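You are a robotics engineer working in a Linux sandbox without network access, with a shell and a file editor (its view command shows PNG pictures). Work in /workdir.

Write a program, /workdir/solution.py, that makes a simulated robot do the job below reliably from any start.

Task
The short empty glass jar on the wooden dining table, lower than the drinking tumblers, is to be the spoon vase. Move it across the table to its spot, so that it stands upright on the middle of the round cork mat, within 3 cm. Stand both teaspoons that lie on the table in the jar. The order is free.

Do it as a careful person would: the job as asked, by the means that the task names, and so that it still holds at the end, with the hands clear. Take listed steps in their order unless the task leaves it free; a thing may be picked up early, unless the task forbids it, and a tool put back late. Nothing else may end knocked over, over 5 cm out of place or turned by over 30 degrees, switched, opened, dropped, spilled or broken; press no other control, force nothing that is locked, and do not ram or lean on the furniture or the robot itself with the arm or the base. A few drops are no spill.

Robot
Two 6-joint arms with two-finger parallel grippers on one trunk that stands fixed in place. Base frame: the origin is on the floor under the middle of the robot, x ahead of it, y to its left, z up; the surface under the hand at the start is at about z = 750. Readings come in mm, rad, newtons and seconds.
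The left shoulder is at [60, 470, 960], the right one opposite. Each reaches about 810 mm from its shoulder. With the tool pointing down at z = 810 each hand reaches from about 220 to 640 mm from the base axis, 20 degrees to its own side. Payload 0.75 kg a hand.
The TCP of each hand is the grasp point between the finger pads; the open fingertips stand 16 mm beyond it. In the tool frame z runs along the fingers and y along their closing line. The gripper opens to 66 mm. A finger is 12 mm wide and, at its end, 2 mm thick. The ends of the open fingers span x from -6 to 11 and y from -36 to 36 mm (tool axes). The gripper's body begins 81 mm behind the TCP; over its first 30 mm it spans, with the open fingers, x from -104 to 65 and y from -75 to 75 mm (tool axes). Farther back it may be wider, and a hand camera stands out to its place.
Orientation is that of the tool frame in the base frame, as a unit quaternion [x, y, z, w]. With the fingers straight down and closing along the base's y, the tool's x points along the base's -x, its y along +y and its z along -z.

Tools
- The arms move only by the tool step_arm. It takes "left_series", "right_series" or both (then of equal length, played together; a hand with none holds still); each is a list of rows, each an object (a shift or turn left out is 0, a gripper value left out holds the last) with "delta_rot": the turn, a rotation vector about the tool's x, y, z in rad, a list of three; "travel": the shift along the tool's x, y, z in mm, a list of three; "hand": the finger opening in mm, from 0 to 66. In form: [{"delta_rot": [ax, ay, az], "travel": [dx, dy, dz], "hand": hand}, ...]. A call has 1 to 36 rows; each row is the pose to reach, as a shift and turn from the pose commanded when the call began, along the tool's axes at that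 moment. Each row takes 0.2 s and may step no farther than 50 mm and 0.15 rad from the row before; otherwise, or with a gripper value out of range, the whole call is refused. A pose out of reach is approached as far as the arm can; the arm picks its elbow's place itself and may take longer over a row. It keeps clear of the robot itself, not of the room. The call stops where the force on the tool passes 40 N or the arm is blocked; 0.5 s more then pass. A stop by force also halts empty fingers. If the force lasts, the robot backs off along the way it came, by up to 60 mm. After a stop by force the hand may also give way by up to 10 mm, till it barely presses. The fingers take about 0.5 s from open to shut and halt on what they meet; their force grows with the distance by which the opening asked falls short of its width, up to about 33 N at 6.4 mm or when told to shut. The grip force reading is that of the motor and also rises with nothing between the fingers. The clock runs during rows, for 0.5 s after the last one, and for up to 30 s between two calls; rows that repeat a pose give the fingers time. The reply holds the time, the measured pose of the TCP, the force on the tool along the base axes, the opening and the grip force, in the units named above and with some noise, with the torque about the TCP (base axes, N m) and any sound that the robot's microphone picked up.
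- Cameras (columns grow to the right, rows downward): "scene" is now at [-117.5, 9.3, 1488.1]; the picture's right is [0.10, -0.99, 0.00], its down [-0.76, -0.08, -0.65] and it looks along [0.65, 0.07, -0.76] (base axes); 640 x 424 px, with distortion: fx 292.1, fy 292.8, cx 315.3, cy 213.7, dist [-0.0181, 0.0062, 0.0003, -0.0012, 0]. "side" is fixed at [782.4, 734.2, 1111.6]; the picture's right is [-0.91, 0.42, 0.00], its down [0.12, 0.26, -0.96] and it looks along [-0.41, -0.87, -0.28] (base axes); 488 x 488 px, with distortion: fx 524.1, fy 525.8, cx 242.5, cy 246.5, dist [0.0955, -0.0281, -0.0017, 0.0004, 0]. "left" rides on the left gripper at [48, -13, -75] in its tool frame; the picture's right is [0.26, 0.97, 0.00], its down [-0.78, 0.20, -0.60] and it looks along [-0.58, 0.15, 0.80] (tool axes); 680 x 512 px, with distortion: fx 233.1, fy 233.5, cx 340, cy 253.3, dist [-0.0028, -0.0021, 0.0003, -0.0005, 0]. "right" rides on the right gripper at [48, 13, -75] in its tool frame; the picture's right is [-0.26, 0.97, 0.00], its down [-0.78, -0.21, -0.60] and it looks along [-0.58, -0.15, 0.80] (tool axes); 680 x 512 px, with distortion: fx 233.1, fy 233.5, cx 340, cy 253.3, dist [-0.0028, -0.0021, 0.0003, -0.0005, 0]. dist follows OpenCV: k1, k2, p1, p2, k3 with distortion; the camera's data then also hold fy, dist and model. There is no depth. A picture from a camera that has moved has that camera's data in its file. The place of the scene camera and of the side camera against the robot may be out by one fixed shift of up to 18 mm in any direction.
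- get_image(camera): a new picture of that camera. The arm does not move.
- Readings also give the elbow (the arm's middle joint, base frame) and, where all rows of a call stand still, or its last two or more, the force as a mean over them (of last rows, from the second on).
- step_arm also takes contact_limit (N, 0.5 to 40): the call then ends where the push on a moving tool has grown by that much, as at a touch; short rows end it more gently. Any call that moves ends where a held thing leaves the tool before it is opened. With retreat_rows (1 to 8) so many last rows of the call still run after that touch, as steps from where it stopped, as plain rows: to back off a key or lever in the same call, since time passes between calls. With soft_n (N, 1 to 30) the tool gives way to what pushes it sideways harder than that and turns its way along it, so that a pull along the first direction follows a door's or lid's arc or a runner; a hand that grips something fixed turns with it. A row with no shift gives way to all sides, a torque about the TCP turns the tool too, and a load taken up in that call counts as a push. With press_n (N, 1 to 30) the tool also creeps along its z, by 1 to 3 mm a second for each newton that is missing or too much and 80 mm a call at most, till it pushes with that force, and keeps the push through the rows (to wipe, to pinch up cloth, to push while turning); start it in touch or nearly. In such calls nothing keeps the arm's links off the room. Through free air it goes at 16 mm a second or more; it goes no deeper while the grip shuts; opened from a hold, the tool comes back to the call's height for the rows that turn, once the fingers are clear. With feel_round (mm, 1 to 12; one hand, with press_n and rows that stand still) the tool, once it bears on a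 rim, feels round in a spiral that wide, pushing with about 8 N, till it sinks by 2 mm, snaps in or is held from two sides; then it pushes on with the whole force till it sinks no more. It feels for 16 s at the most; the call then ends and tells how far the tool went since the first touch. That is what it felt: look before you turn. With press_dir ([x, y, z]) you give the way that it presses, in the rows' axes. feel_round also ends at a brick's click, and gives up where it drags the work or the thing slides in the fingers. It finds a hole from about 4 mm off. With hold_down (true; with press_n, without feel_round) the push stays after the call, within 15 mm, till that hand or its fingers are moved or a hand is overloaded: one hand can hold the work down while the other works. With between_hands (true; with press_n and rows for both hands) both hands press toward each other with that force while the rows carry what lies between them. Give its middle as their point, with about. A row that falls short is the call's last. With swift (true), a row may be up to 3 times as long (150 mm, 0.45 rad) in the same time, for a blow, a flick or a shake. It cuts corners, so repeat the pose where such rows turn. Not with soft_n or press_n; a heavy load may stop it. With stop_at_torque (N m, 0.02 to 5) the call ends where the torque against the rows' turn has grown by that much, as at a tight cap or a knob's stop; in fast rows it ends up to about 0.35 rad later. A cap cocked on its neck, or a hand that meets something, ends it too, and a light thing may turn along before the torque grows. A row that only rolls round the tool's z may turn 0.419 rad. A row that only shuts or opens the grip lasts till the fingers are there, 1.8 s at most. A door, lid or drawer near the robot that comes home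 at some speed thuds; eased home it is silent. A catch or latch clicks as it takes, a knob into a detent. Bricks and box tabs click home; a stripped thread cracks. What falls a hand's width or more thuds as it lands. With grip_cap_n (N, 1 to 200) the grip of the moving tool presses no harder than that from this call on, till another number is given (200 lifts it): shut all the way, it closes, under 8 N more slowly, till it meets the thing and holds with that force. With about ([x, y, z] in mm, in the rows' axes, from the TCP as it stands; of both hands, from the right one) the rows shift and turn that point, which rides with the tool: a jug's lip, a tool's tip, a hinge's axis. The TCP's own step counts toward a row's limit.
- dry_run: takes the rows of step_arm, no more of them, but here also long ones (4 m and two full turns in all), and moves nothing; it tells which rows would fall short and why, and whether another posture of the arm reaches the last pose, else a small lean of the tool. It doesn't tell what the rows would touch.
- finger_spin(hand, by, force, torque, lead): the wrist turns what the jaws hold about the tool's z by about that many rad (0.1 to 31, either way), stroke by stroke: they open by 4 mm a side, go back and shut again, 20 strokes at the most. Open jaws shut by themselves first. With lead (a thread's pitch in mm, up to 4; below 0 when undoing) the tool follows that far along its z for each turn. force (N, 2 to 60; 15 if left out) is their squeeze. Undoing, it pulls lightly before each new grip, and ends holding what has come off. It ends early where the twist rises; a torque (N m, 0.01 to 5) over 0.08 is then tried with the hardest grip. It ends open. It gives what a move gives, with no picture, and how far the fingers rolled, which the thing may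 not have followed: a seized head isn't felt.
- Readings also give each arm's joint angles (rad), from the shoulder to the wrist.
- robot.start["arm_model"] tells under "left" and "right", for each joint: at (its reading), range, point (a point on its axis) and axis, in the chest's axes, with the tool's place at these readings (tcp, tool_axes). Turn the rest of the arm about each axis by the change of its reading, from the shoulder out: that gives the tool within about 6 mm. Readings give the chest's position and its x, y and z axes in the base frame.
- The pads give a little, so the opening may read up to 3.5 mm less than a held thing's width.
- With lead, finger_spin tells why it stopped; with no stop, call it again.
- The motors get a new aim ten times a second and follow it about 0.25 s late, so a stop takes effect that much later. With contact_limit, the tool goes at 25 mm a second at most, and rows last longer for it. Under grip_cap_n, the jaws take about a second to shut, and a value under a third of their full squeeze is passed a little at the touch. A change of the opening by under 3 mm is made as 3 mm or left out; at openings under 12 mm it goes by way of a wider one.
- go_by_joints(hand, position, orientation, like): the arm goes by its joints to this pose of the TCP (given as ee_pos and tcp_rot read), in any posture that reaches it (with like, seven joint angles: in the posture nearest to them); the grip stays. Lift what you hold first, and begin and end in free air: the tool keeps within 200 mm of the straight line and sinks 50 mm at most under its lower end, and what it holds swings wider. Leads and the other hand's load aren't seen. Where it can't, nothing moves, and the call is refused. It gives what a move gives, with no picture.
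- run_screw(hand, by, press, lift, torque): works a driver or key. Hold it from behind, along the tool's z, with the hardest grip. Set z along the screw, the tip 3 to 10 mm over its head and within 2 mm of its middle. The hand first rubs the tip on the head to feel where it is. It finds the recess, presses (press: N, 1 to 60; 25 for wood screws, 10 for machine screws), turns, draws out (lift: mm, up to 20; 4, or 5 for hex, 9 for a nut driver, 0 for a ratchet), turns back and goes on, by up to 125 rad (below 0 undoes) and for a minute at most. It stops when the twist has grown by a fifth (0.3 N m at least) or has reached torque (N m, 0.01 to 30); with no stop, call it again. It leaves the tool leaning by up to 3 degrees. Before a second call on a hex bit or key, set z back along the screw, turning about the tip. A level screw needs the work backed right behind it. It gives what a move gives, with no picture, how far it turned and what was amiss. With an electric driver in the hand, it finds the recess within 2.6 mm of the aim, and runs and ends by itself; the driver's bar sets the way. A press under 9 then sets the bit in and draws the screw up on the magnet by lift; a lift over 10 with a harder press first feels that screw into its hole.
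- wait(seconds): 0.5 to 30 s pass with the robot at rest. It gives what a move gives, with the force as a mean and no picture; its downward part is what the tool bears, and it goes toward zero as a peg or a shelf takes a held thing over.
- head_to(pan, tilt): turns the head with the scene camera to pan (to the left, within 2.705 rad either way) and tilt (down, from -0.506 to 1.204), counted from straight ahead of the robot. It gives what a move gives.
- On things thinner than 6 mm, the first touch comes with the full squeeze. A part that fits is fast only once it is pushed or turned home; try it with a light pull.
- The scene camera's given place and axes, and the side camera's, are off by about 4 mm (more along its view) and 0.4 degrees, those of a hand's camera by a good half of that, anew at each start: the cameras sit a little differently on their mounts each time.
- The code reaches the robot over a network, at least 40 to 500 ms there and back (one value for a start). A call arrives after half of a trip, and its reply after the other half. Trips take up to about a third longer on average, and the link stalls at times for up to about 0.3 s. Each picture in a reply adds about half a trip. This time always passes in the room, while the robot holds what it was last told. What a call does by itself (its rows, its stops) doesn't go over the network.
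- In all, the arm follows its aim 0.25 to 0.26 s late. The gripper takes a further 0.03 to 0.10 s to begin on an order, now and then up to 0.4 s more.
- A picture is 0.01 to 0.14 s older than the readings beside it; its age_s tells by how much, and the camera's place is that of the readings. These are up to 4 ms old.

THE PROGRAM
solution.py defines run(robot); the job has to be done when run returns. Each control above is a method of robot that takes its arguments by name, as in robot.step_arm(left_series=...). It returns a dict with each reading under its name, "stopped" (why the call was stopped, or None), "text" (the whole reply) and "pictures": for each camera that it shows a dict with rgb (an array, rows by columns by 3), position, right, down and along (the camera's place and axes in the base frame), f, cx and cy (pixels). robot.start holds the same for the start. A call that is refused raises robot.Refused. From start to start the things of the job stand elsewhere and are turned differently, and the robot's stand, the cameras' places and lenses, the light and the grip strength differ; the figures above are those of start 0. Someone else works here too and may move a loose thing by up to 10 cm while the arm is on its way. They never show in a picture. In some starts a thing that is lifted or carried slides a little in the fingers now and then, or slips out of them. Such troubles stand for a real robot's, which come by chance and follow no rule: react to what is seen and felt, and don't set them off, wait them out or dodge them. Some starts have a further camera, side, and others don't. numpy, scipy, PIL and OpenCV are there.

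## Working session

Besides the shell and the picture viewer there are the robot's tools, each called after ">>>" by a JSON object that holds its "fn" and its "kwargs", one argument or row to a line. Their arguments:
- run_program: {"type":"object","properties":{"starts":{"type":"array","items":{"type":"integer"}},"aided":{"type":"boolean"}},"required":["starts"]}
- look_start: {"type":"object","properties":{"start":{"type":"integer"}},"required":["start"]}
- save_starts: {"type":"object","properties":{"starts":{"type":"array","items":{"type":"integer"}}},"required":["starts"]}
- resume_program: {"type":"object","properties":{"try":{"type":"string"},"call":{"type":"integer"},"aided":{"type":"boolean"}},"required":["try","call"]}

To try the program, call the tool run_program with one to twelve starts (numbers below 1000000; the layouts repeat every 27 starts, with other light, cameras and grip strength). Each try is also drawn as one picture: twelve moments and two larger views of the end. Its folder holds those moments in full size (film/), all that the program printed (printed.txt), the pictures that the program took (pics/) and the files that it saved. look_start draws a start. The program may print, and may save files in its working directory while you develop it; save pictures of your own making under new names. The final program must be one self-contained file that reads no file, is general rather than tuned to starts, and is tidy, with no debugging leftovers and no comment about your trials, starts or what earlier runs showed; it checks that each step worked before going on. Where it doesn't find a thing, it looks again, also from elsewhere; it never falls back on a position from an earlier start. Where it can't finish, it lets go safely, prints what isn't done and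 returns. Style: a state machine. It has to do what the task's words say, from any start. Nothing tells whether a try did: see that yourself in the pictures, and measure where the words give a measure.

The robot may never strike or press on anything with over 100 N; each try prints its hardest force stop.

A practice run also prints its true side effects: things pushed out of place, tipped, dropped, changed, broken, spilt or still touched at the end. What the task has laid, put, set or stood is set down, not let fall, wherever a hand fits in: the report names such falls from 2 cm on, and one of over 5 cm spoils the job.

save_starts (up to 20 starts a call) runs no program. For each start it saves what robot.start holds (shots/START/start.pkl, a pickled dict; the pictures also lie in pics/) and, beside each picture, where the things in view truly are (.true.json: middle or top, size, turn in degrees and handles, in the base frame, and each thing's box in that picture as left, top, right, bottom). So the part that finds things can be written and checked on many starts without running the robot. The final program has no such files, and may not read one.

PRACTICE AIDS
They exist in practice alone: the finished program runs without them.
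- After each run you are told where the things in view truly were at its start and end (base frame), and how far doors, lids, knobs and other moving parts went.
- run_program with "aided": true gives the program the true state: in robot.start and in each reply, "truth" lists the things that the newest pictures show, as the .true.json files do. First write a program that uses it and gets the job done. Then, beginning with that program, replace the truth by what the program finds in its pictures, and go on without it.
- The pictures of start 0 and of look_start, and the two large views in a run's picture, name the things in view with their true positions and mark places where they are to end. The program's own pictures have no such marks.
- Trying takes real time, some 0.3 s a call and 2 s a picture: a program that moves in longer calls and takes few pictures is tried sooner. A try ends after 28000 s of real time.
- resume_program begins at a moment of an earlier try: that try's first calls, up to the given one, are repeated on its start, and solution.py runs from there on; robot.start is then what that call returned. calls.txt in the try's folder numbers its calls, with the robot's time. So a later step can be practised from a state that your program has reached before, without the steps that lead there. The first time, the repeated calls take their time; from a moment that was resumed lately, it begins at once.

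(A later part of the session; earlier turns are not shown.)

>>> {"fn": "run_program", "kwargs": {
  "starts": [119,120,121,122,123,124,125,126,127,128,129,130],
  "aided": true
}}

```text
start 119: the program ran to its end; ended at 333 s after 160 calls; force stops 0; side effects: none; picture: runs/024_start119/film.png
truly, at the start (base frame, mm): empty jelly jar middle [634.0, -338.0, 794.0], turned 57.0 degrees; cork trivet middle [551.0, -61.0, 756.0], turned -116.0 degrees; teaspoon middle [562.0, 213.0, 753.0], turned -19.0 degrees; teaspoon middle [542.0, -231.0, 753.0], turned -2.0 degrees; napkin middle [410.0, -550.0, 752.0], its own corners [[486.0, -627.0, 751.0], [487.0, -620.0, 752.0], [481.0, -622.0, 753.0], [480.0, -623.0, 754.0]], 26% lying open
truly, at the end (base frame, mm): empty jelly jar middle [553.0, -62.0, 806.0], turned 85.0 degrees; cork trivet middle [551.0, -61.0, 756.0], turned -116.0 degrees; teaspoon middle [561.0, -65.0, 829.0], turned 162.0 degrees; window stand middle [3260.0, 2500.0, 390.0], turned 0.0 degrees; teaspoon middle [567.0, -61.0, 831.0], turned -134.0 degrees; napkin middle [410.0, -550.0, 752.0], its own corners [[486.0, -627.0, 751.0], [487.0, -620.0, 752.0], [481.0, -622.0, 753.0], [480.0, -623.0, 754.0]], 26% lying open; fork middle [550.0, -530.0, 752.0], turned 90.0 degrees
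The jar is on the mat, and both teaspoons stand in it.

start 120: the program ran to its end; ended at 278 s after 124 calls; force stops 0; side effects: none; picture: runs/024_start120/film.png
truly, at the start (base frame, mm): empty jelly jar middle [376.0, -353.0, 794.0], turned 141.0 degrees; cork trivet middle [369.0, -103.0, 756.0], turned 76.0 degrees; teaspoon middle [393.0, 49.0, 753.0], turned 179.0 degrees; teaspoon middle [480.0, -315.0, 753.0], turned 97.0 degrees; napkin middle [360.0, -550.0, 752.0], its own corners [[436.0, -627.0, 751.0], [437.0, -620.0, 752.0], [431.0, -622.0, 753.0], [430.0, -623.0, 754.0]], 26% lying open; fork middle [500.0, -530.0, 752.0], turned 90.0 degrees; salt shaker middle [600.0, -341.0, 792.0], turned 90.0 degrees; pepper shaker middle [600.0, -281.0, 792.0], turned 90.0 degrees
truly, at the end (base frame, mm): empty jelly jar middle [372.0, -101.0, 806.0], turned 140.0 degrees; cork trivet middle [369.0, -103.0, 756.0], turned 76.0 degrees; teaspoon middle [380.0, -107.0, 829.0], turned 111.0 degrees; window stand middle [3210.0, 2500.0, 390.0], turned 0.0 degrees; teaspoon middle [376.0, -93.0, 830.0], turned -158.0 degrees; napkin middle [360.0, -550.0, 752.0], its own corners [[436.0, -627.0, 751.0], [437.0, -620.0, 752.0], [431.0, -622.0, 753.0], [430.0, -623.0, 754.0]], 26% lying open; fork middle [500.0, -530.0, 752.0], turned 90.0 degrees
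The jar is on the mat, and both teaspoons stand in it.

start 121: the program ran to its end; ended at 300 s after 126 calls; force stops 0; side effects: none; picture: runs/024_start121/film.png
truly, at the start (base frame, mm): empty jelly jar middle [455.0, -325.0, 794.0], turned -87.0 degrees; cork trivet middle [538.0, -22.0, 756.0], turned 67.0 degrees; teaspoon middle [416.0, 269.0, 753.0], turned -59.0 degrees; teaspoon middle [387.0, -190.0, 753.0], turned 180.0 degrees; salt shaker middle [587.0, -270.0, 792.0], turned 90.0 degrees; pepper shaker middle [587.0, -210.0, 792.0], turned 90.0 degrees; napkin middle [460.0, -550.0, 752.0], its own corners [[536.0, -627.0, 751.0], [537.0, -620.0, 752.0], [531.0, -622.0, 753.0], [530.0, -623.0, 754.0]], 26% lying open
truly, at the end (base frame, mm): empty jelly jar middle [536.0, -22.0, 806.0], turned -94.0 degrees; cork trivet middle [538.0, -22.0, 756.0], turned 67.0 degrees; teaspoon middle [543.0, -28.0, 829.0], turned 123.0 degrees; window stand middle [3310.0, 2500.0, 390.0], turned 0.0 degrees; teaspoon middle [537.0, -17.0, 832.0], turned -152.0 degrees; napkin middle [460.0, -550.0, 752.0], its own corners [[536.0, -627.0, 751.0], [537.0, -620.0, 752.0], [531.0, -622.0, 753.0], [530.0, -623.0, 754.0]], 26% lying open; fork middle [600.0, -530.0, 752.0], turned 90.0 degrees
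The jar is on the mat, and both teaspoons stand in it.

start 122: the program ran to its end; ended at 387 s after 163 calls; force stops 0; side effects: none; picture: runs/024_start122/film.png
truly, at the start (base frame, mm): empty jelly jar middle [653.0, -327.0, 794.0], turned 90.0 degrees; cork trivet middle [531.0, -45.0, 756.0], turned 159.0 degrees; teaspoon middle [508.0, 184.0, 753.0], turned 101.0 degrees; teaspoon middle [452.0, -307.0, 753.0], turned 141.0 degrees; napkin middle [410.0, -550.0, 752.0], its own corners [[486.0, -627.0, 751.0], [487.0, -620.0, 752.0], [481.0, -622.0, 753.0], [480.0, -623.0, 754.0]], 26% lying open
truly, at the end (base frame, mm): empty jelly jar middle [533.0, -44.0, 806.0], turned 119.0 degrees; cork trivet middle [531.0, -45.0, 756.0], turned 159.0 degrees; teaspoon middle [545.0, -42.0, 831.0], turned 151.0 degrees; teaspoon middle [538.0, -42.0, 830.0], turned -169.0 degrees; napkin middle [410.0, -550.0, 752.0], its own corners [[486.0, -627.0, 751.0], [487.0, -620.0, 752.0], [481.0, -622.0, 753.0], [480.0, -623.0, 754.0]], 26% lying open; fork middle [550.0, -530.0, 752.0], turned 90.0 degrees
Setback: the spoon has moved.
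The jar is on the mat. Both teaspoons were stood in it and none lies on the table, but only one handle can be made out.

start 123: the program ran to its end; ended at 283 s after 128 calls; force stops 0; side effects: none; picture: runs/024_start123/film.png
truly, at the start (base frame, mm): empty jelly jar middle [570.0, -239.0, 794.0], turned -139.0 degrees; cork trivet middle [487.0, 18.0, 756.0], turned 121.0 degrees; teaspoon middle [481.0, 224.0, 753.0], turned -157.0 degrees; teaspoon middle [435.0, -171.0, 753.0], turned -165.0 degrees; napkin middle [410.0, -500.0, 752.0], its own corners [[486.0, -577.0, 751.0], [487.0, -570.0, 752.0], [481.0, -572.0, 753.0], [480.0, -573.0, 754.0]], 26% lying open; fork middle [550.0, -480.0, 752.0], turned 90.0 degrees
truly, at the end (base frame, mm): empty jelly jar middle [489.0, 18.0, 806.0], turned -144.0 degrees; cork trivet middle [487.0, 18.0, 756.0], turned 121.0 degrees; teaspoon middle [491.0, 10.0, 830.0], turned 145.0 degrees; teaspoon middle [497.0, 23.0, 829.0], turned -120.0 degrees; napkin middle [410.0, -500.0, 752.0], its own corners [[486.0, -577.0, 751.0], [487.0, -570.0, 752.0], [481.0, -572.0, 753.0], [480.0, -573.0, 754.0]], 26% lying open; fork middle [550.0, -480.0, 752.0], turned 90.0 degrees
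The jar is on the mat, and both teaspoons stand in it.

start 124: the program ran to its end; ended at 298 s after 139 calls; force stops 0; side effects: none; picture: runs/024_start124/film.png
truly, at the start (base frame, mm): empty jelly jar middle [427.0, -299.0, 794.0], turned -17.0 degrees; cork trivet middle [440.0, 33.0, 756.0], turned -23.0 degrees; teaspoon middle [490.0, 222.0, 753.0], turned -84.0 degrees; teaspoon middle [472.0, -174.0, 753.0], turned 171.0 degrees; pepper shaker middle [602.0, -210.0, 792.0], turned 90.0 degrees; salt shaker middle [602.0, -270.0, 792.0], turned 90.0 degrees
truly, at the end (base frame, mm): empty jelly jar middle [440.0, 33.0, 806.0], turned -24.0 degrees; cork trivet middle [440.0, 33.0, 756.0], turned -23.0 degrees; teaspoon middle [447.0, 26.0, 829.0], turned 108.0 degrees; teaspoon middle [444.0, 41.0, 830.0], turned -154.0 degrees; napkin middle [460.0, -550.0, 752.0], its own corners [[536.0, -627.0, 751.0], [537.0, -620.0, 752.0], [531.0, -622.0, 753.0], [530.0, -623.0, 754.0]], 26% lying open; fork middle [600.0, -530.0, 752.0], turned 90.0 degrees
Setback: the jar does not show where it was.
The jar is on the mat, and both teaspoons stand in it.

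start 125: the program ran to its end; ended at 490 s after 253 calls; force stops 0; side effects: none; picture: runs/024_start125/film.png
truly, at the start (base frame, mm): empty jelly jar middle [553.0, -354.0, 794.0], turned 10.0 degrees; cork trivet middle [529.0, -40.0, 756.0], turned 4.0 degrees; teaspoon middle [514.0, 209.0, 753.0], turned 103.0 degrees; window stand middle [3310.0, 2450.0, 390.0], turned 0.0 degrees; teaspoon middle [474.0, -207.0, 753.0], turned -167.0 degrees; salt shaker middle [651.0, -320.0, 792.0], turned 90.0 degrees; pepper shaker middle [651.0, -260.0, 792.0], turned 90.0 degrees; napkin middle [460.0, -600.0, 752.0], its own corners [[536.0, -677.0, 751.0], [537.0, -670.0, 752.0], [531.0, -672.0, 753.0], [530.0, -673.0, 754.0]], 26% lying open
truly, at the end (base frame, mm): empty jelly jar middle [530.0, -39.0, 806.0], turned -2.0 degrees; cork trivet middle [529.0, -40.0, 756.0], turned 4.0 degrees; teaspoon middle [537.0, -39.0, 829.0], turned -180.0 degrees; teaspoon middle [542.0, -34.0, 831.0], turned -121.0 degrees; napkin middle [460.0, -600.0, 752.0], its own corners [[536.0, -677.0, 751.0], [537.0, -670.0, 752.0], [531.0, -672.0, 753.0], [530.0, -673.0, 754.0]], 26% lying open; fork middle [600.0, -580.0, 752.0], turned 90.0 degrees
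Setback: the right arm stopped in row 10 (right hand): the held thing left the tool; the commanded pose is now the measured one.
Setback: no hand can get at the jar.
Setback: no hand can get at the jar.
Setback: no hand can get at the jar.
Setback: no hand can get at the jar.
Setback: no hand can get at the jar.
The jar is on the mat, and both teaspoons stand in it.

start 126: the program ran to its end; ended at 290 s after 126 calls; force stops 0; side effects: none; picture: runs/024_start126/film.png
truly, at the start (base frame, mm): empty jelly jar middle [476.0, -324.0, 794.0], turned 105.0 degrees; cork trivet middle [468.0, 40.0, 756.0], turned -87.0 degrees; teaspoon middle [409.0, 205.0, 753.0], turned -66.0 degrees; teaspoon middle [511.0, -190.0, 753.0], turned 7.0 degrees; napkin middle [360.0, -500.0, 752.0], its own corners [[436.0, -577.0, 751.0], [437.0, -570.0, 752.0], [431.0, -572.0, 753.0], [430.0, -573.0, 754.0]], 26% lying open; fork middle [500.0, -480.0, 752.0], turned 90.0 degrees; salt shaker middle [721.0, -220.0, 792.0], turned 90.0 degrees; pepper shaker middle [721.0, -160.0, 792.0], turned 90.0 degrees
truly, at the end (base frame, mm): empty jelly jar middle [470.0, 41.0, 806.0], turned 107.0 degrees; cork trivet middle [468.0, 40.0, 756.0], turned -87.0 degrees; teaspoon middle [477.0, 35.0, 829.0], turned 117.0 degrees; window stand middle [3210.0, 2550.0, 390.0], turned 0.0 degrees; teaspoon middle [471.0, 50.0, 830.0], turned -137.0 degrees; napkin middle [360.0, -500.0, 752.0], its own corners [[436.0, -577.0, 751.0], [437.0, -570.0, 752.0], [431.0, -572.0, 753.0], [430.0, -573.0, 754.0]], 26% lying open; fork middle [500.0, -480.0, 752.0], turned 90.0 degrees
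The jar is on the mat, and both teaspoons stand in it.

start 127: the program ran to its end; ended at 286 s after 135 calls; force stops 0; side effects: none; picture: runs/024_start127/film.png
truly, at the start (base frame, mm): empty jelly jar middle [473.0, -377.0, 794.0], turned -166.0 degrees; cork trivet middle [610.0, -80.0, 756.0], turned -80.0 degrees; teaspoon middle [508.0, 132.0, 753.0], turned -146.0 degrees; teaspoon middle [337.0, -178.0, 753.0], turned 10.0 degrees
truly, at the end (base frame, mm): empty jelly jar middle [611.0, -82.0, 806.0], turned 171.0 degrees; cork trivet middle [610.0, -80.0, 756.0], turned -80.0 degrees; teaspoon middle [620.0, -85.0, 830.0], turned 127.0 degrees; teaspoon middle [614.0, -77.0, 830.0], turned -152.0 degrees; napkin middle [360.0, -550.0, 752.0], its own corners [[436.0, -627.0, 751.0], [437.0, -620.0, 752.0], [431.0, -622.0, 753.0], [430.0, -623.0, 754.0]], 26% lying open; fork middle [500.0, -530.0, 752.0], turned 90.0 degrees
The jar is on the mat, and both teaspoons stand in it.

start 128: the program ran to its end; ended at 364 s after 165 calls; force stops 0; side effects: none; picture: runs/024_start128/film.png
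truly, at the start (base frame, mm): empty jelly jar middle [498.0, -316.0, 794.0], turned 117.0 degrees; cork trivet middle [575.0, 29.0, 756.0], turned 54.0 degrees; teaspoon middle [569.0, 350.0, 753.0], turned 163.0 degrees; teaspoon middle [618.0, -154.0, 753.0], turned -167.0 degrees; napkin middle [410.0, -500.0, 752.0], its own corners [[486.0, -577.0, 751.0], [487.0, -570.0, 752.0], [481.0, -572.0, 753.0], [480.0, -573.0, 754.0]], 26% lying open; fork middle [550.0, -480.0, 752.0], turned 90.0 degrees; supper plate middle [700.0, -480.0, 761.0], turned 90.0 degrees; salt shaker middle [758.0, -220.0, 792.0], turned 90.0 degrees; pepper shaker middle [758.0, -160.0, 792.0], turned 90.0 degrees; tumbler middle [830.0, -320.0, 808.0], turned 90.0 degrees
truly, at the end (base frame, mm): empty jelly jar middle [572.0, 25.0, 806.0], turned 97.0 degrees; cork trivet middle [575.0, 29.0, 756.0], turned 54.0 degrees; teaspoon middle [578.0, 21.0, 830.0], turned 171.0 degrees; teaspoon middle [585.0, 23.0, 831.0], turned -152.0 degrees; napkin middle [410.0, -500.0, 752.0], its own corners [[486.0, -577.0, 751.0], [487.0, -570.0, 752.0], [481.0, -572.0, 753.0], [480.0, -573.0, 754.0]], 26% lying open; fork middle [550.0, -480.0, 752.0], turned 90.0 degrees
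Setback: the jar does not show where it was.
The jar is on the mat. Both teaspoons were stood in it and none lies on the table, but only one handle can be made out.

start 129: the program ran to its end; ended at 374 s after 163 calls; force stops 0; side effects: none; picture: runs/024_start129/film.png
truly, at the start (base frame, mm): empty jelly jar middle [493.0, -421.0, 794.0], turned -129.0 degrees; cork trivet middle [433.0, -66.0, 756.0], turned 62.0 degrees; teaspoon middle [513.0, 130.0, 753.0], turned -30.0 degrees; window stand middle [3310.0, 2500.0, 390.0], turned 0.0 degrees; teaspoon middle [512.0, -255.0, 753.0], turned 65.0 degrees; napkin middle [460.0, -550.0, 752.0], its own corners [[536.0, -627.0, 751.0], [537.0, -620.0, 752.0], [531.0, -622.0, 753.0], [530.0, -623.0, 754.0]], 26% lying open; fork middle [600.0, -530.0, 752.0], turned 90.0 degrees; salt shaker middle [623.0, -270.0, 792.0], turned 90.0 degrees
truly, at the end (base frame, mm): empty jelly jar middle [439.0, -65.0, 806.0], turned -121.0 degrees; cork trivet middle [433.0, -66.0, 756.0], turned 62.0 degrees; teaspoon middle [442.0, -73.0, 830.0], turned 149.0 degrees; window stand middle [3310.0, 2500.0, 390.0], turned 0.0 degrees; teaspoon middle [447.0, -60.0, 829.0], turned -119.0 degrees; napkin middle [460.0, -550.0, 752.0], its own corners [[536.0, -627.0, 751.0], [537.0, -620.0, 752.0], [531.0, -622.0, 753.0], [530.0, -623.0, 754.0]], 26% lying open
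Setback: the right arm stopped in row 4 (right hand): the held thing left the tool; the commanded pose is now the measured one.
The jar is on the mat, and both teaspoons stand in it.

start 130: the program ran to its end; ended at 295 s after 129 calls; force stops 0; side effects: none; picture: runs/024_start130/film.png
truly, at the start (base frame, mm): empty jelly jar middle [396.0, -335.0, 794.0], turned -100.0 degrees; cork trivet middle [384.0, -31.0, 756.0], turned -45.0 degrees; teaspoon middle [503.0, 165.0, 753.0], turned 103.0 degrees; teaspoon middle [336.0, -267.0, 753.0], turned 2.0 degrees; pepper shaker middle [546.0, -210.0, 792.0], turned 90.0 degrees; salt shaker middle [546.0, -270.0, 792.0], turned 90.0 degrees
truly, at the end (base frame, mm): empty jelly jar middle [385.0, -30.0, 806.0], turned -98.0 degrees; cork trivet middle [384.0, -31.0, 756.0], turned -45.0 degrees; teaspoon middle [394.0, -32.0, 829.0], turned 135.0 degrees; window stand middle [3209.0, 2501.0, 390.0], turned 0.0 degrees; teaspoon middle [386.0, -21.0, 830.0], turned -133.0 degrees; napkin middle [360.0, -550.0, 752.0], its own corners [[436.0, -627.0, 751.0], [437.0, -620.0, 752.0], [432.0, -622.0, 753.0], [430.0, -623.0, 754.0]], 26% lying open; fork middle [500.0, -530.0, 752.0], turned 90.0 degrees
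The jar is on the mat, and both teaspoons stand in it.
```

```bash
cd /workdir && grep -vE "swing|mount|aim_at|search scene (mat|shaker|tumbler)|track scene mat" runs/024_start125/log.txt | sed -n '/STOPPED/,/STATE seek_spoon/p' | cut -c1-165 | grep -vE "STATE (let_go|survey)" | awk '!/ move /||c++<4' | head -110
```

```text
  85.5 #39 STOPPED stopped in row 10 (right hand): the held thing left the tool; the commanded pose is now the measured one
  85.5 #39 SETBACK the right arm stopped in row 10 (right hand): the held thing left the tool; the commanded pose is now the measured one
  88.5 #41     grip right 66.0 65.6 F 0.1
  89.8 #42     move r [ 532 -272  915] miss [ -0.5  -0.5 -10.6] rot1.4 lag [  4  16   7   7 -11  -6] w65.6
  91.7 #43     move r [ 511 -291  992] miss [ 4.2  2.5 -6.3] rot0.5 lag [  2  14  27   6 -10  -8] w65.6
  95.8 #45   search scene jar 0.22@562,-279 0.19@530,-244 0.14@531,-271
  95.8 #45   search scene fallen 0.35@494,-226 0.19@542,-238 0.13@569,-283
  95.8 #45   search scene jar 0.48@653,-272 0.43@236,310 0.39@618,-263
  95.8 #45   search scene fallen 0.75@512,-218 0.47@626,-286 0.42@414,-126
  95.8 #45   track scene jar-fallen True q0.97 v1.00 MOVED at [ 510.6 -215.1  784. ] err [-2.4 -0.1 -0. ] 
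  95.8 #45   bystanders [(642, -259, 24), (641, -320, 24), (847, -408, 35)] true [[651.0, -320.0], [651.0, -260.0]]
  95.8 #45 STATE approach_jar
  95.8 #45   plan the jar right cost 3.4 [79, 0, -248, 82] [ 39  41  57 -10  85 -70]
 111.3 #47     grip right 66.0 65.6 F 0.1
 111.3 #48   search right jar 0.38@640,-269 0.27@462,-259 0.27@484,-221
 111.3 #48   search right fallen 0.63@515,-217 0.37@663,-279 0.35@635,-269
 111.3 #48   track right jar-fallen True q0.75 v1.00  at [ 512.4 -215.3  784. ] err [-0.6 -0.3 -0. ] 
 111.3 #48   plan the jar right cost 2.6 [79, 0, -245, 85] [ 39  40  59 -10  84 -73]
 111.3 #48 STATE grip_jar
 114.0 #49     grip right 66.0 65.6 F 0.0
 115.4 #50     move r [ 490 -166  883] miss [-0.2  0.4 -3.8] rot0.7 lag [  1  -9 -10  -5   3  10] w65.6
 115.4 #51   search right fallen 0.57@511,-218 0.21@530,-223 0.20@485,-198
 115.4 #51   track right jar-fallen True q0.92 v0.81 MOVED at [ 512.8 -221.3  783.9] err [-0.2 -6.3 -0.1] 
 117.0 #52     move r [ 494 -175  860] miss [-2.2  1.5 -1.1] rot0.5 lag [  1 -12  -8  -2   0  -1] w65.6
 117.0 #53   search right fallen 0.58@512,-218 0.58@512,-220 0.17@511,-246
 117.0 #53   track right jar-fallen True q0.89 v0.84  at [ 512.6 -221.2  783.8] err [-0.4 -6.2 -0.2] 
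 127.4 #60     grip right 49.0 55.2 F 31.2
 127.4 #60 STATE stand_jar
 149.6 #77   touch True [-1.9 -1.  -3. ]
 151.8 #78     grip right 66.0 66.0 F 0.1
 161.6 #82   search scene jar 0.40@526,-190 0.21@501,-194 0.17@500,-243
 161.6 #82   search scene fallen 0.32@505,-171 0.25@502,-218 0.17@536,-226
 161.6 #82   search scene jar 0.77@510,-186 0.47@656,-272 0.41@236,310
 161.6 #82   search scene fallen 0.62@503,-184 0.61@504,-184 0.46@626,-288
 161.6 #82   track scene jar True q0.94 v1.00 MOVED at [ 509.1 -185.6  794. ] err [-4.9 -0.6  0. ] 
 161.6 #82   bystanders [(644, -259, 24), (644, -320, 24), (849, -407, 35)] true [[651.0, -320.0], [651.0, -260.0]]
 161.6 #82 STATE approach_jar
 161.6 #82   plan the jar right cost 1.3 [31, 0, 62, 43] [ 18   9 103  29  48 -58]
 175.6 #84     grip right 66.0 66.0 F 0.1
 175.6 #85   search right jar 0.54@511,-187 0.24@481,-227 0.23@631,-243
 175.6 #85   search right fallen 0.38@517,-178 0.30@489,-226 0.29@631,-294
 175.6 #85   track right jar True q0.82 v1.00  at [ 509.6 -186.3  794. ] err [-4.4 -1.3  0. ] 
 175.6 #85   plan the jar right cost 1.0 [31, 0, 62, 43] [ 18   9 102  29  48 -58]
 175.6 #85 STATE grip_jar
 178.0 #86     grip right 66.0 66.0 F 0.0
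 179.8 #88   search right jar 0.51@509,-187 0.21@486,-205 0.21@486,-205
 179.8 #88   track right jar True q0.85 v1.00  at [ 509.7 -186.3  794.1] err [-4.3 -1.3  0.1] 
 181.7 #90   search right jar 0.67@509,-187 0.21@495,-204 0.18@523,-166
 181.7 #90   track right jar True q0.83 v0.88  at [ 509.7 -186.3  794.1] err [-4.3 -1.3  0.1] 
 184.9 #94   search right jar 0.65@509,-187 0.18@524,-165 0.18@478,-215
 184.9 #94   track right jar True q0.88 v1.00  at [ 510.  -186.2  794.1] err [-4.  -1.2  0.1] 
 190.1 #98     grip right 53.0 56.8 F 16.9
 190.1 #98 STATE carry_jar
 197.7 #102 STATE set_jar
 197.7 #102   plan a place to look from left cost 1.1 [-48, 40] [49 14 98 -3 27 -1]
 203.9 #104   search left mat 0.77@527,-41 0.25@407,-129 0.22@539,-97
 203.9 #104   track left mat True q0.97 v1.00  at [527.2 -41.1 755.9] err [-1.8 -1.1 -0.1] 
 213.2 #113   touch True [-1.6  0.9 -2.6]
 215.4 #114     grip right 66.0 66.0 F 0.0
 218.6 #117   search left jar 0.55@528,-44 0.22@549,-62 0.22@508,-28
 218.6 #117   track left jar True q0.68 v1.00  at [528.6 -44.8 806.1] err [-1.4 -0.8  0.1] 
 231.5 #120   search scene jar 0.71@528,-46 0.14@506,-61 0.14@506,-61
 231.5 #120   search scene fallen 0.58@541,-47 0.28@509,-31 0.25@505,-77
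 231.5 #120   track scene jar True q0.97 v1.00  at [528.4 -45.2 805.9] err [-1.6 -1.2 -0.1] 
 231.5 #120   bystanders [(644, -259, 24), (644, -320, 24), (849, -407, 35)] true [[651.0, -320.0], [651.0, -260.0]]
 231.5 #120 STATE seek_spoon
```

View /workdir/runs/024_start125/film.png

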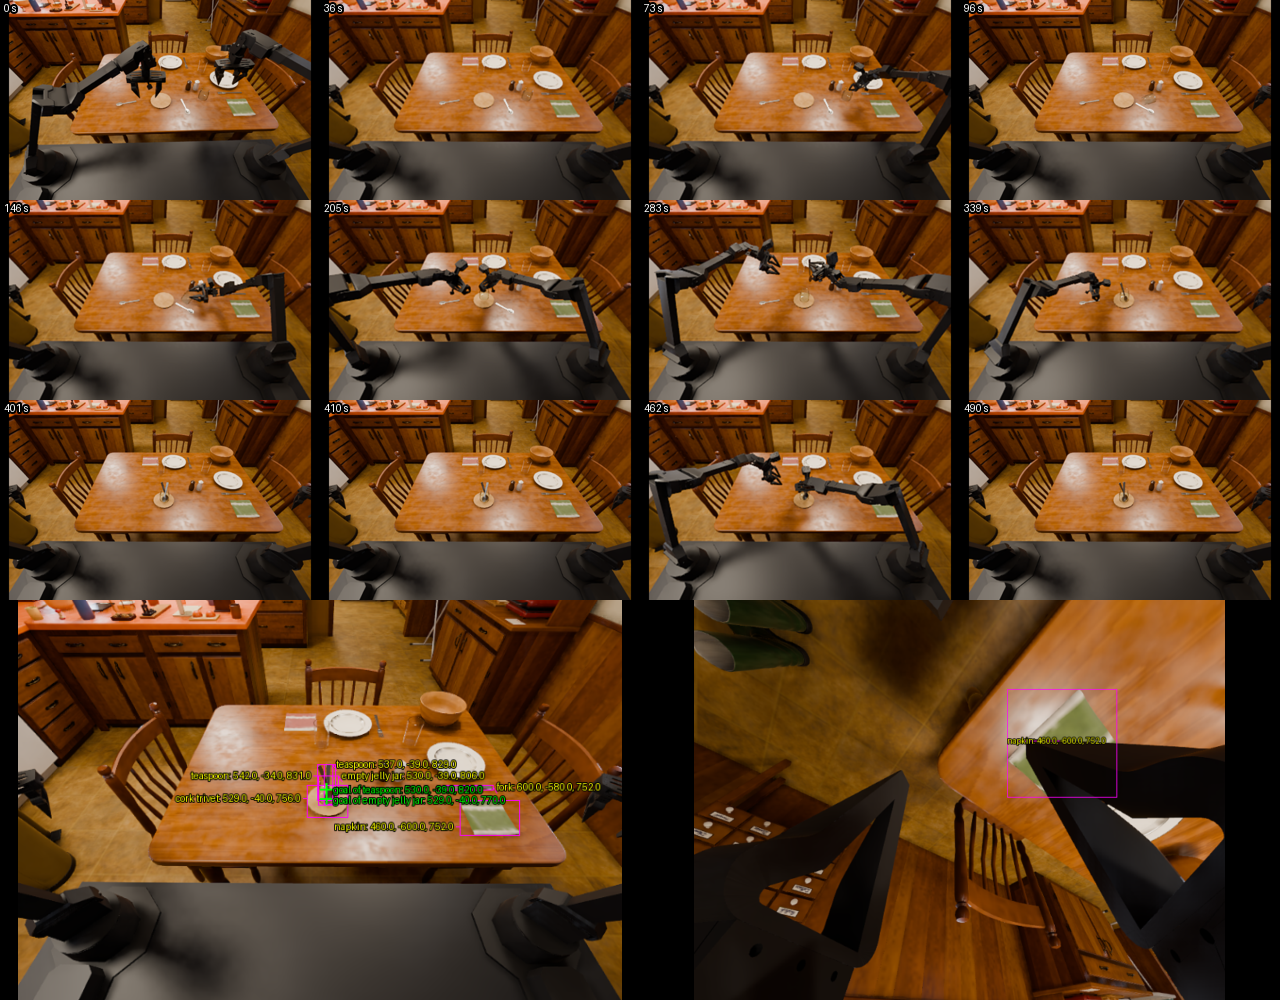

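```bash
cd /workdir && grep -vE "swing|mount|aim_at|search scene (mat|shaker|tumbler)|track scene mat| move |bystanders" runs/024_start125/log.txt | tail -95 | cut -c1-190 | grep -vE "STATE (let_go)"
```

```text
 347.8 #183 STATE carry_spoon
 347.8 #183   plan the jar's mouth left cost 4.4 [-30, 8] [ 58  27  84  58 -33 -56]
 358.0 #185 STATE stand_spoon
 358.0 #185   plan a place to look from right cost 1.1 [90, 50] [ 13  26  72  51  75 -87]
 363.6 #187   search right jar 0.64@527,-50 0.34@529,-17 0.31@523,-74
 363.6 #187   track right jar True q0.96 v0.68  at [527.9 -44.8 806.1] err [-2.1 -0.8  0.1] 
 365.8 #190   held at [530.9 -46.2 948.2] err [-3.1  1.8  0.2] tip [ -3.2   4.2 114.6]
 372.1 #193     grip left 26.0 26.4 F 0.1
 374.9 #195 STATE count_spoons
 374.9 #195   plan a place to look from left cost 1.6 [-48, 40] [49 13 88 -3 38 -1]
 380.3 #197     grip left 66.0 66.0 F 0.0
 380.3 #197   plan a place to look from right cost 1.7 [42, 40] [ 42   1 103   1  36   1]
 384.5 #199   search left jar 0.60@526,-44 0.30@547,-63 0.22@507,-28
 384.5 #199   track left jar True q0.74 v1.00  at [527.8 -44.7 806.1] err [-2.2 -0.7  0.1] 
 390.9 #201   search right jar 0.71@526,-45 0.29@547,-29 0.26@517,-92
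 390.9 #201   track right jar True q0.79 v1.00  at [527.7 -44.8 806.1] err [-2.3 -0.8  0.1] 
 396.6 #203   bars 1.00 0.94 0.99 [ 32.  23. 133.] 0.71 0.56 0.71 [ 34. -19. 136.] 0.36 0.10 0.20 [ 38.   1. 131.] true [[536.0, -50.0, 829.0], [542.0, -43.0, 831.0]]
 396.6 #203 STATE survey
 396.6 #204   search scene jar 0.74@526,-45 0.25@507,-61 0.25@507,-61
 396.6 #204   search scene fallen 0.64@556,-45 0.63@520,-45 0.30@520,-63
 396.6 #204   track scene jar False q0.53 v1.00  at [527.7 -44.8 806.1] err [-2.3 -0.8  0.1] 
 396.6 #204   track scene jar-fallen True q0.72 v1.00 MOVED at [558.9 -47.6 793.1] err [ 28.9  -3.6 -12.9] 
 396.6 #204 STATE approach_jar
 396.6 #204 SETBACK no hand can get at the jar
 396.6 #204 STATE survey
 396.6 #205   search scene jar 0.46@540,-46 0.25@583,-50 0.20@530,-62
 396.6 #205   search scene fallen 0.62@565,-47 0.61@561,-45 0.30@535,-61
 396.6 #205   track scene jar False q0.56 v1.00  at [558.9 -47.6 793.1] err [ 28.9  -3.6 -12.9] 
 396.6 #205   track scene jar-fallen False q0.56 v1.00  at [558.9 -47.6 793.1] err [ 28.9  -3.6 -12.9] 
 396.6 #205   track scene jar-fallen True q0.66 v1.00  at [560.1 -47.7 791.6] err [ 30.1  -3.7 -14.4] 
 396.6 #205 STATE approach_jar
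 396.6 #205 SETBACK no hand can get at the jar
 396.6 #205 STATE survey
 396.6 #206   search scene jar 0.47@540,-46 0.26@569,-47 0.20@533,-64
 396.6 #206   search scene fallen 0.62@562,-45 0.61@536,-43 0.29@538,-67
 396.6 #206   track scene jar False q0.56 v1.00  at [560.1 -47.7 791.6] err [ 30.1  -3.7 -14.4] 
 396.6 #206   track scene jar-fallen True q0.66 v1.00  at [561.1 -47.7 790.3] err [ 31.1  -3.7 -15.7] 
 396.6 #206 STATE approach_jar
 396.6 #206 SETBACK no hand can get at the jar
 396.6 #206 STATE survey
 396.6 #207   search scene jar 0.55@532,-45 0.26@581,-49 0.19@532,-64
 396.6 #207   search scene fallen 0.65@559,-45 0.32@537,-65 0.32@537,-65
 396.6 #207   track scene jar False q0.56 v1.00  at [561.1 -47.8 790.3] err [ 31.1  -3.8 -15.7] 
 396.6 #207   track scene jar-fallen True q0.66 v1.00  at [561.9 -47.7 789.3] err [ 31.9  -3.7 -16.7] 
 396.6 #207 STATE approach_jar
 396.6 #207 SETBACK no hand can get at the jar
 396.6 #207 STATE survey
 396.6 #208   search scene jar 0.51@532,-45 0.25@583,-50 0.20@536,-64
 396.6 #208   search scene fallen 0.60@563,-47 0.28@537,-63 0.28@537,-63
 396.6 #208   track scene jar False q0.50 v1.00  at [561.9 -47.8 789.3] err [ 31.9  -3.8 -16.7] 
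 396.6 #208   track scene jar-fallen True q0.62 v1.00  at [562.4 -47.8 789. ] err [ 32.4  -3.8 -17. ] 
 396.6 #208 STATE approach_jar
 396.6 #208 SETBACK no hand can get at the jar
 396.6 #208 STATE survey
 396.6 #209   search scene jar 0.46@539,-46 0.25@580,-48 0.19@533,-61
 396.6 #209   search scene fallen 0.61@534,-43 0.60@564,-47 0.30@536,-65
 396.6 #209   track scene jar False q0.59 v1.00  at [562.4 -47.8 788.9] err [ 32.4  -3.8 -17.1] 
 396.6 #209   track scene jar-fallen True q0.84 v1.00 MOVED at [543.7 -44.  791.3] err [ 13.7  -0.  -14.7] 
 396.6 #209 STATE approach_jar
 396.6 #209   plan the jar right cost 18.3 [55, 0, -190, 173] [  57   44   60  -31   66 -101]
 426.1 #212     grip right 66.0 66.0 F 0.0
 426.1 #213   search right jar 0.58@527,-42 0.35@482,-35 0.32@636,-51
 426.1 #213   search right fallen 0.55@636,-48 0.45@662,-38 0.35@604,-42
 426.1 #213   track right jar True q0.76 v1.00 MOVED at [528.  -41.8 806.1] err [-2.   2.2  0.1] 
 426.1 #213   plan the jar right cost 7.2 [38, 0, -3, 13] [ 60  32  70 -37  64  77]
 434.7 #214 STATE grip_jar
 435.9 #215     grip right 66.0 66.0 F 0.0
 438.7 #218   search right jar 0.60@525,-42 0.23@507,-21 0.18@550,-12
 438.7 #218   track right jar True q0.85 v0.76  at [527.  -42.4 806. ] err [-3.   1.6  0. ] 
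 442.6 #222   search right jar 0.71@527,-43 0.22@508,-18 0.17@555,-57
 442.6 #222   track right jar True q0.93 v0.79  at [526.9 -42.4 806.1] err [-3.1  1.6  0.1] 
 446.8 #227   search right jar 0.74@526,-42 0.22@509,-18 0.17@554,-24
 446.8 #227   track right jar True q0.88 v0.76  at [526.9 -42.3 806.1] err [-3.1  1.7  0.1] 
 453.0 #232     grip right 53.0 56.8 F 20.1
 453.0 #232 STATE carry_jar
 456.9 #235 STATE set_jar
 456.9 #235   plan a place to look from left cost 4.7 [-78, 40] [ 31  25  81  34  50 -66]
 462.3 #237   search left mat 0.76@527,-40 0.22@639,-132 0.21@459,-156
 462.3 #237   track left mat True q0.95 v1.00  at [526.8 -40.4 755.8] err [-2.2 -0.4 -0.2] 
 471.5 #246   touch True [-1.5 -2.  -2.9]
 473.3 #247     grip right 66.0 66.0 F 0.0
 476.7 #250   search left jar 0.64@527,-37 0.26@534,-66 0.25@484,-6
 476.7 #250   track left jar True q0.91 v1.00  at [527.6 -38.7 806.1] err [-2.4  0.3  0.1] 
 476.7 #250 STATE survey
 489.4 #253   search scene jar 0.75@527,-40 0.27@508,-59 0.27@508,-59
 489.4 #253   search scene fallen 0.60@518,-41 0.60@534,-37 0.29@520,-61
 489.4 #253   track scene jar True q0.76 v1.00  at [527.6 -39.1 806. ] err [-2.4 -0.1  0. ] 
 489.4 #253 STATE seek_spoon
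 489.4 #253   search scene spoon 0.49@391,-599 0.48@496,-597 0.45@656,-30
 489.4 #253 cpu 63.55641001
```

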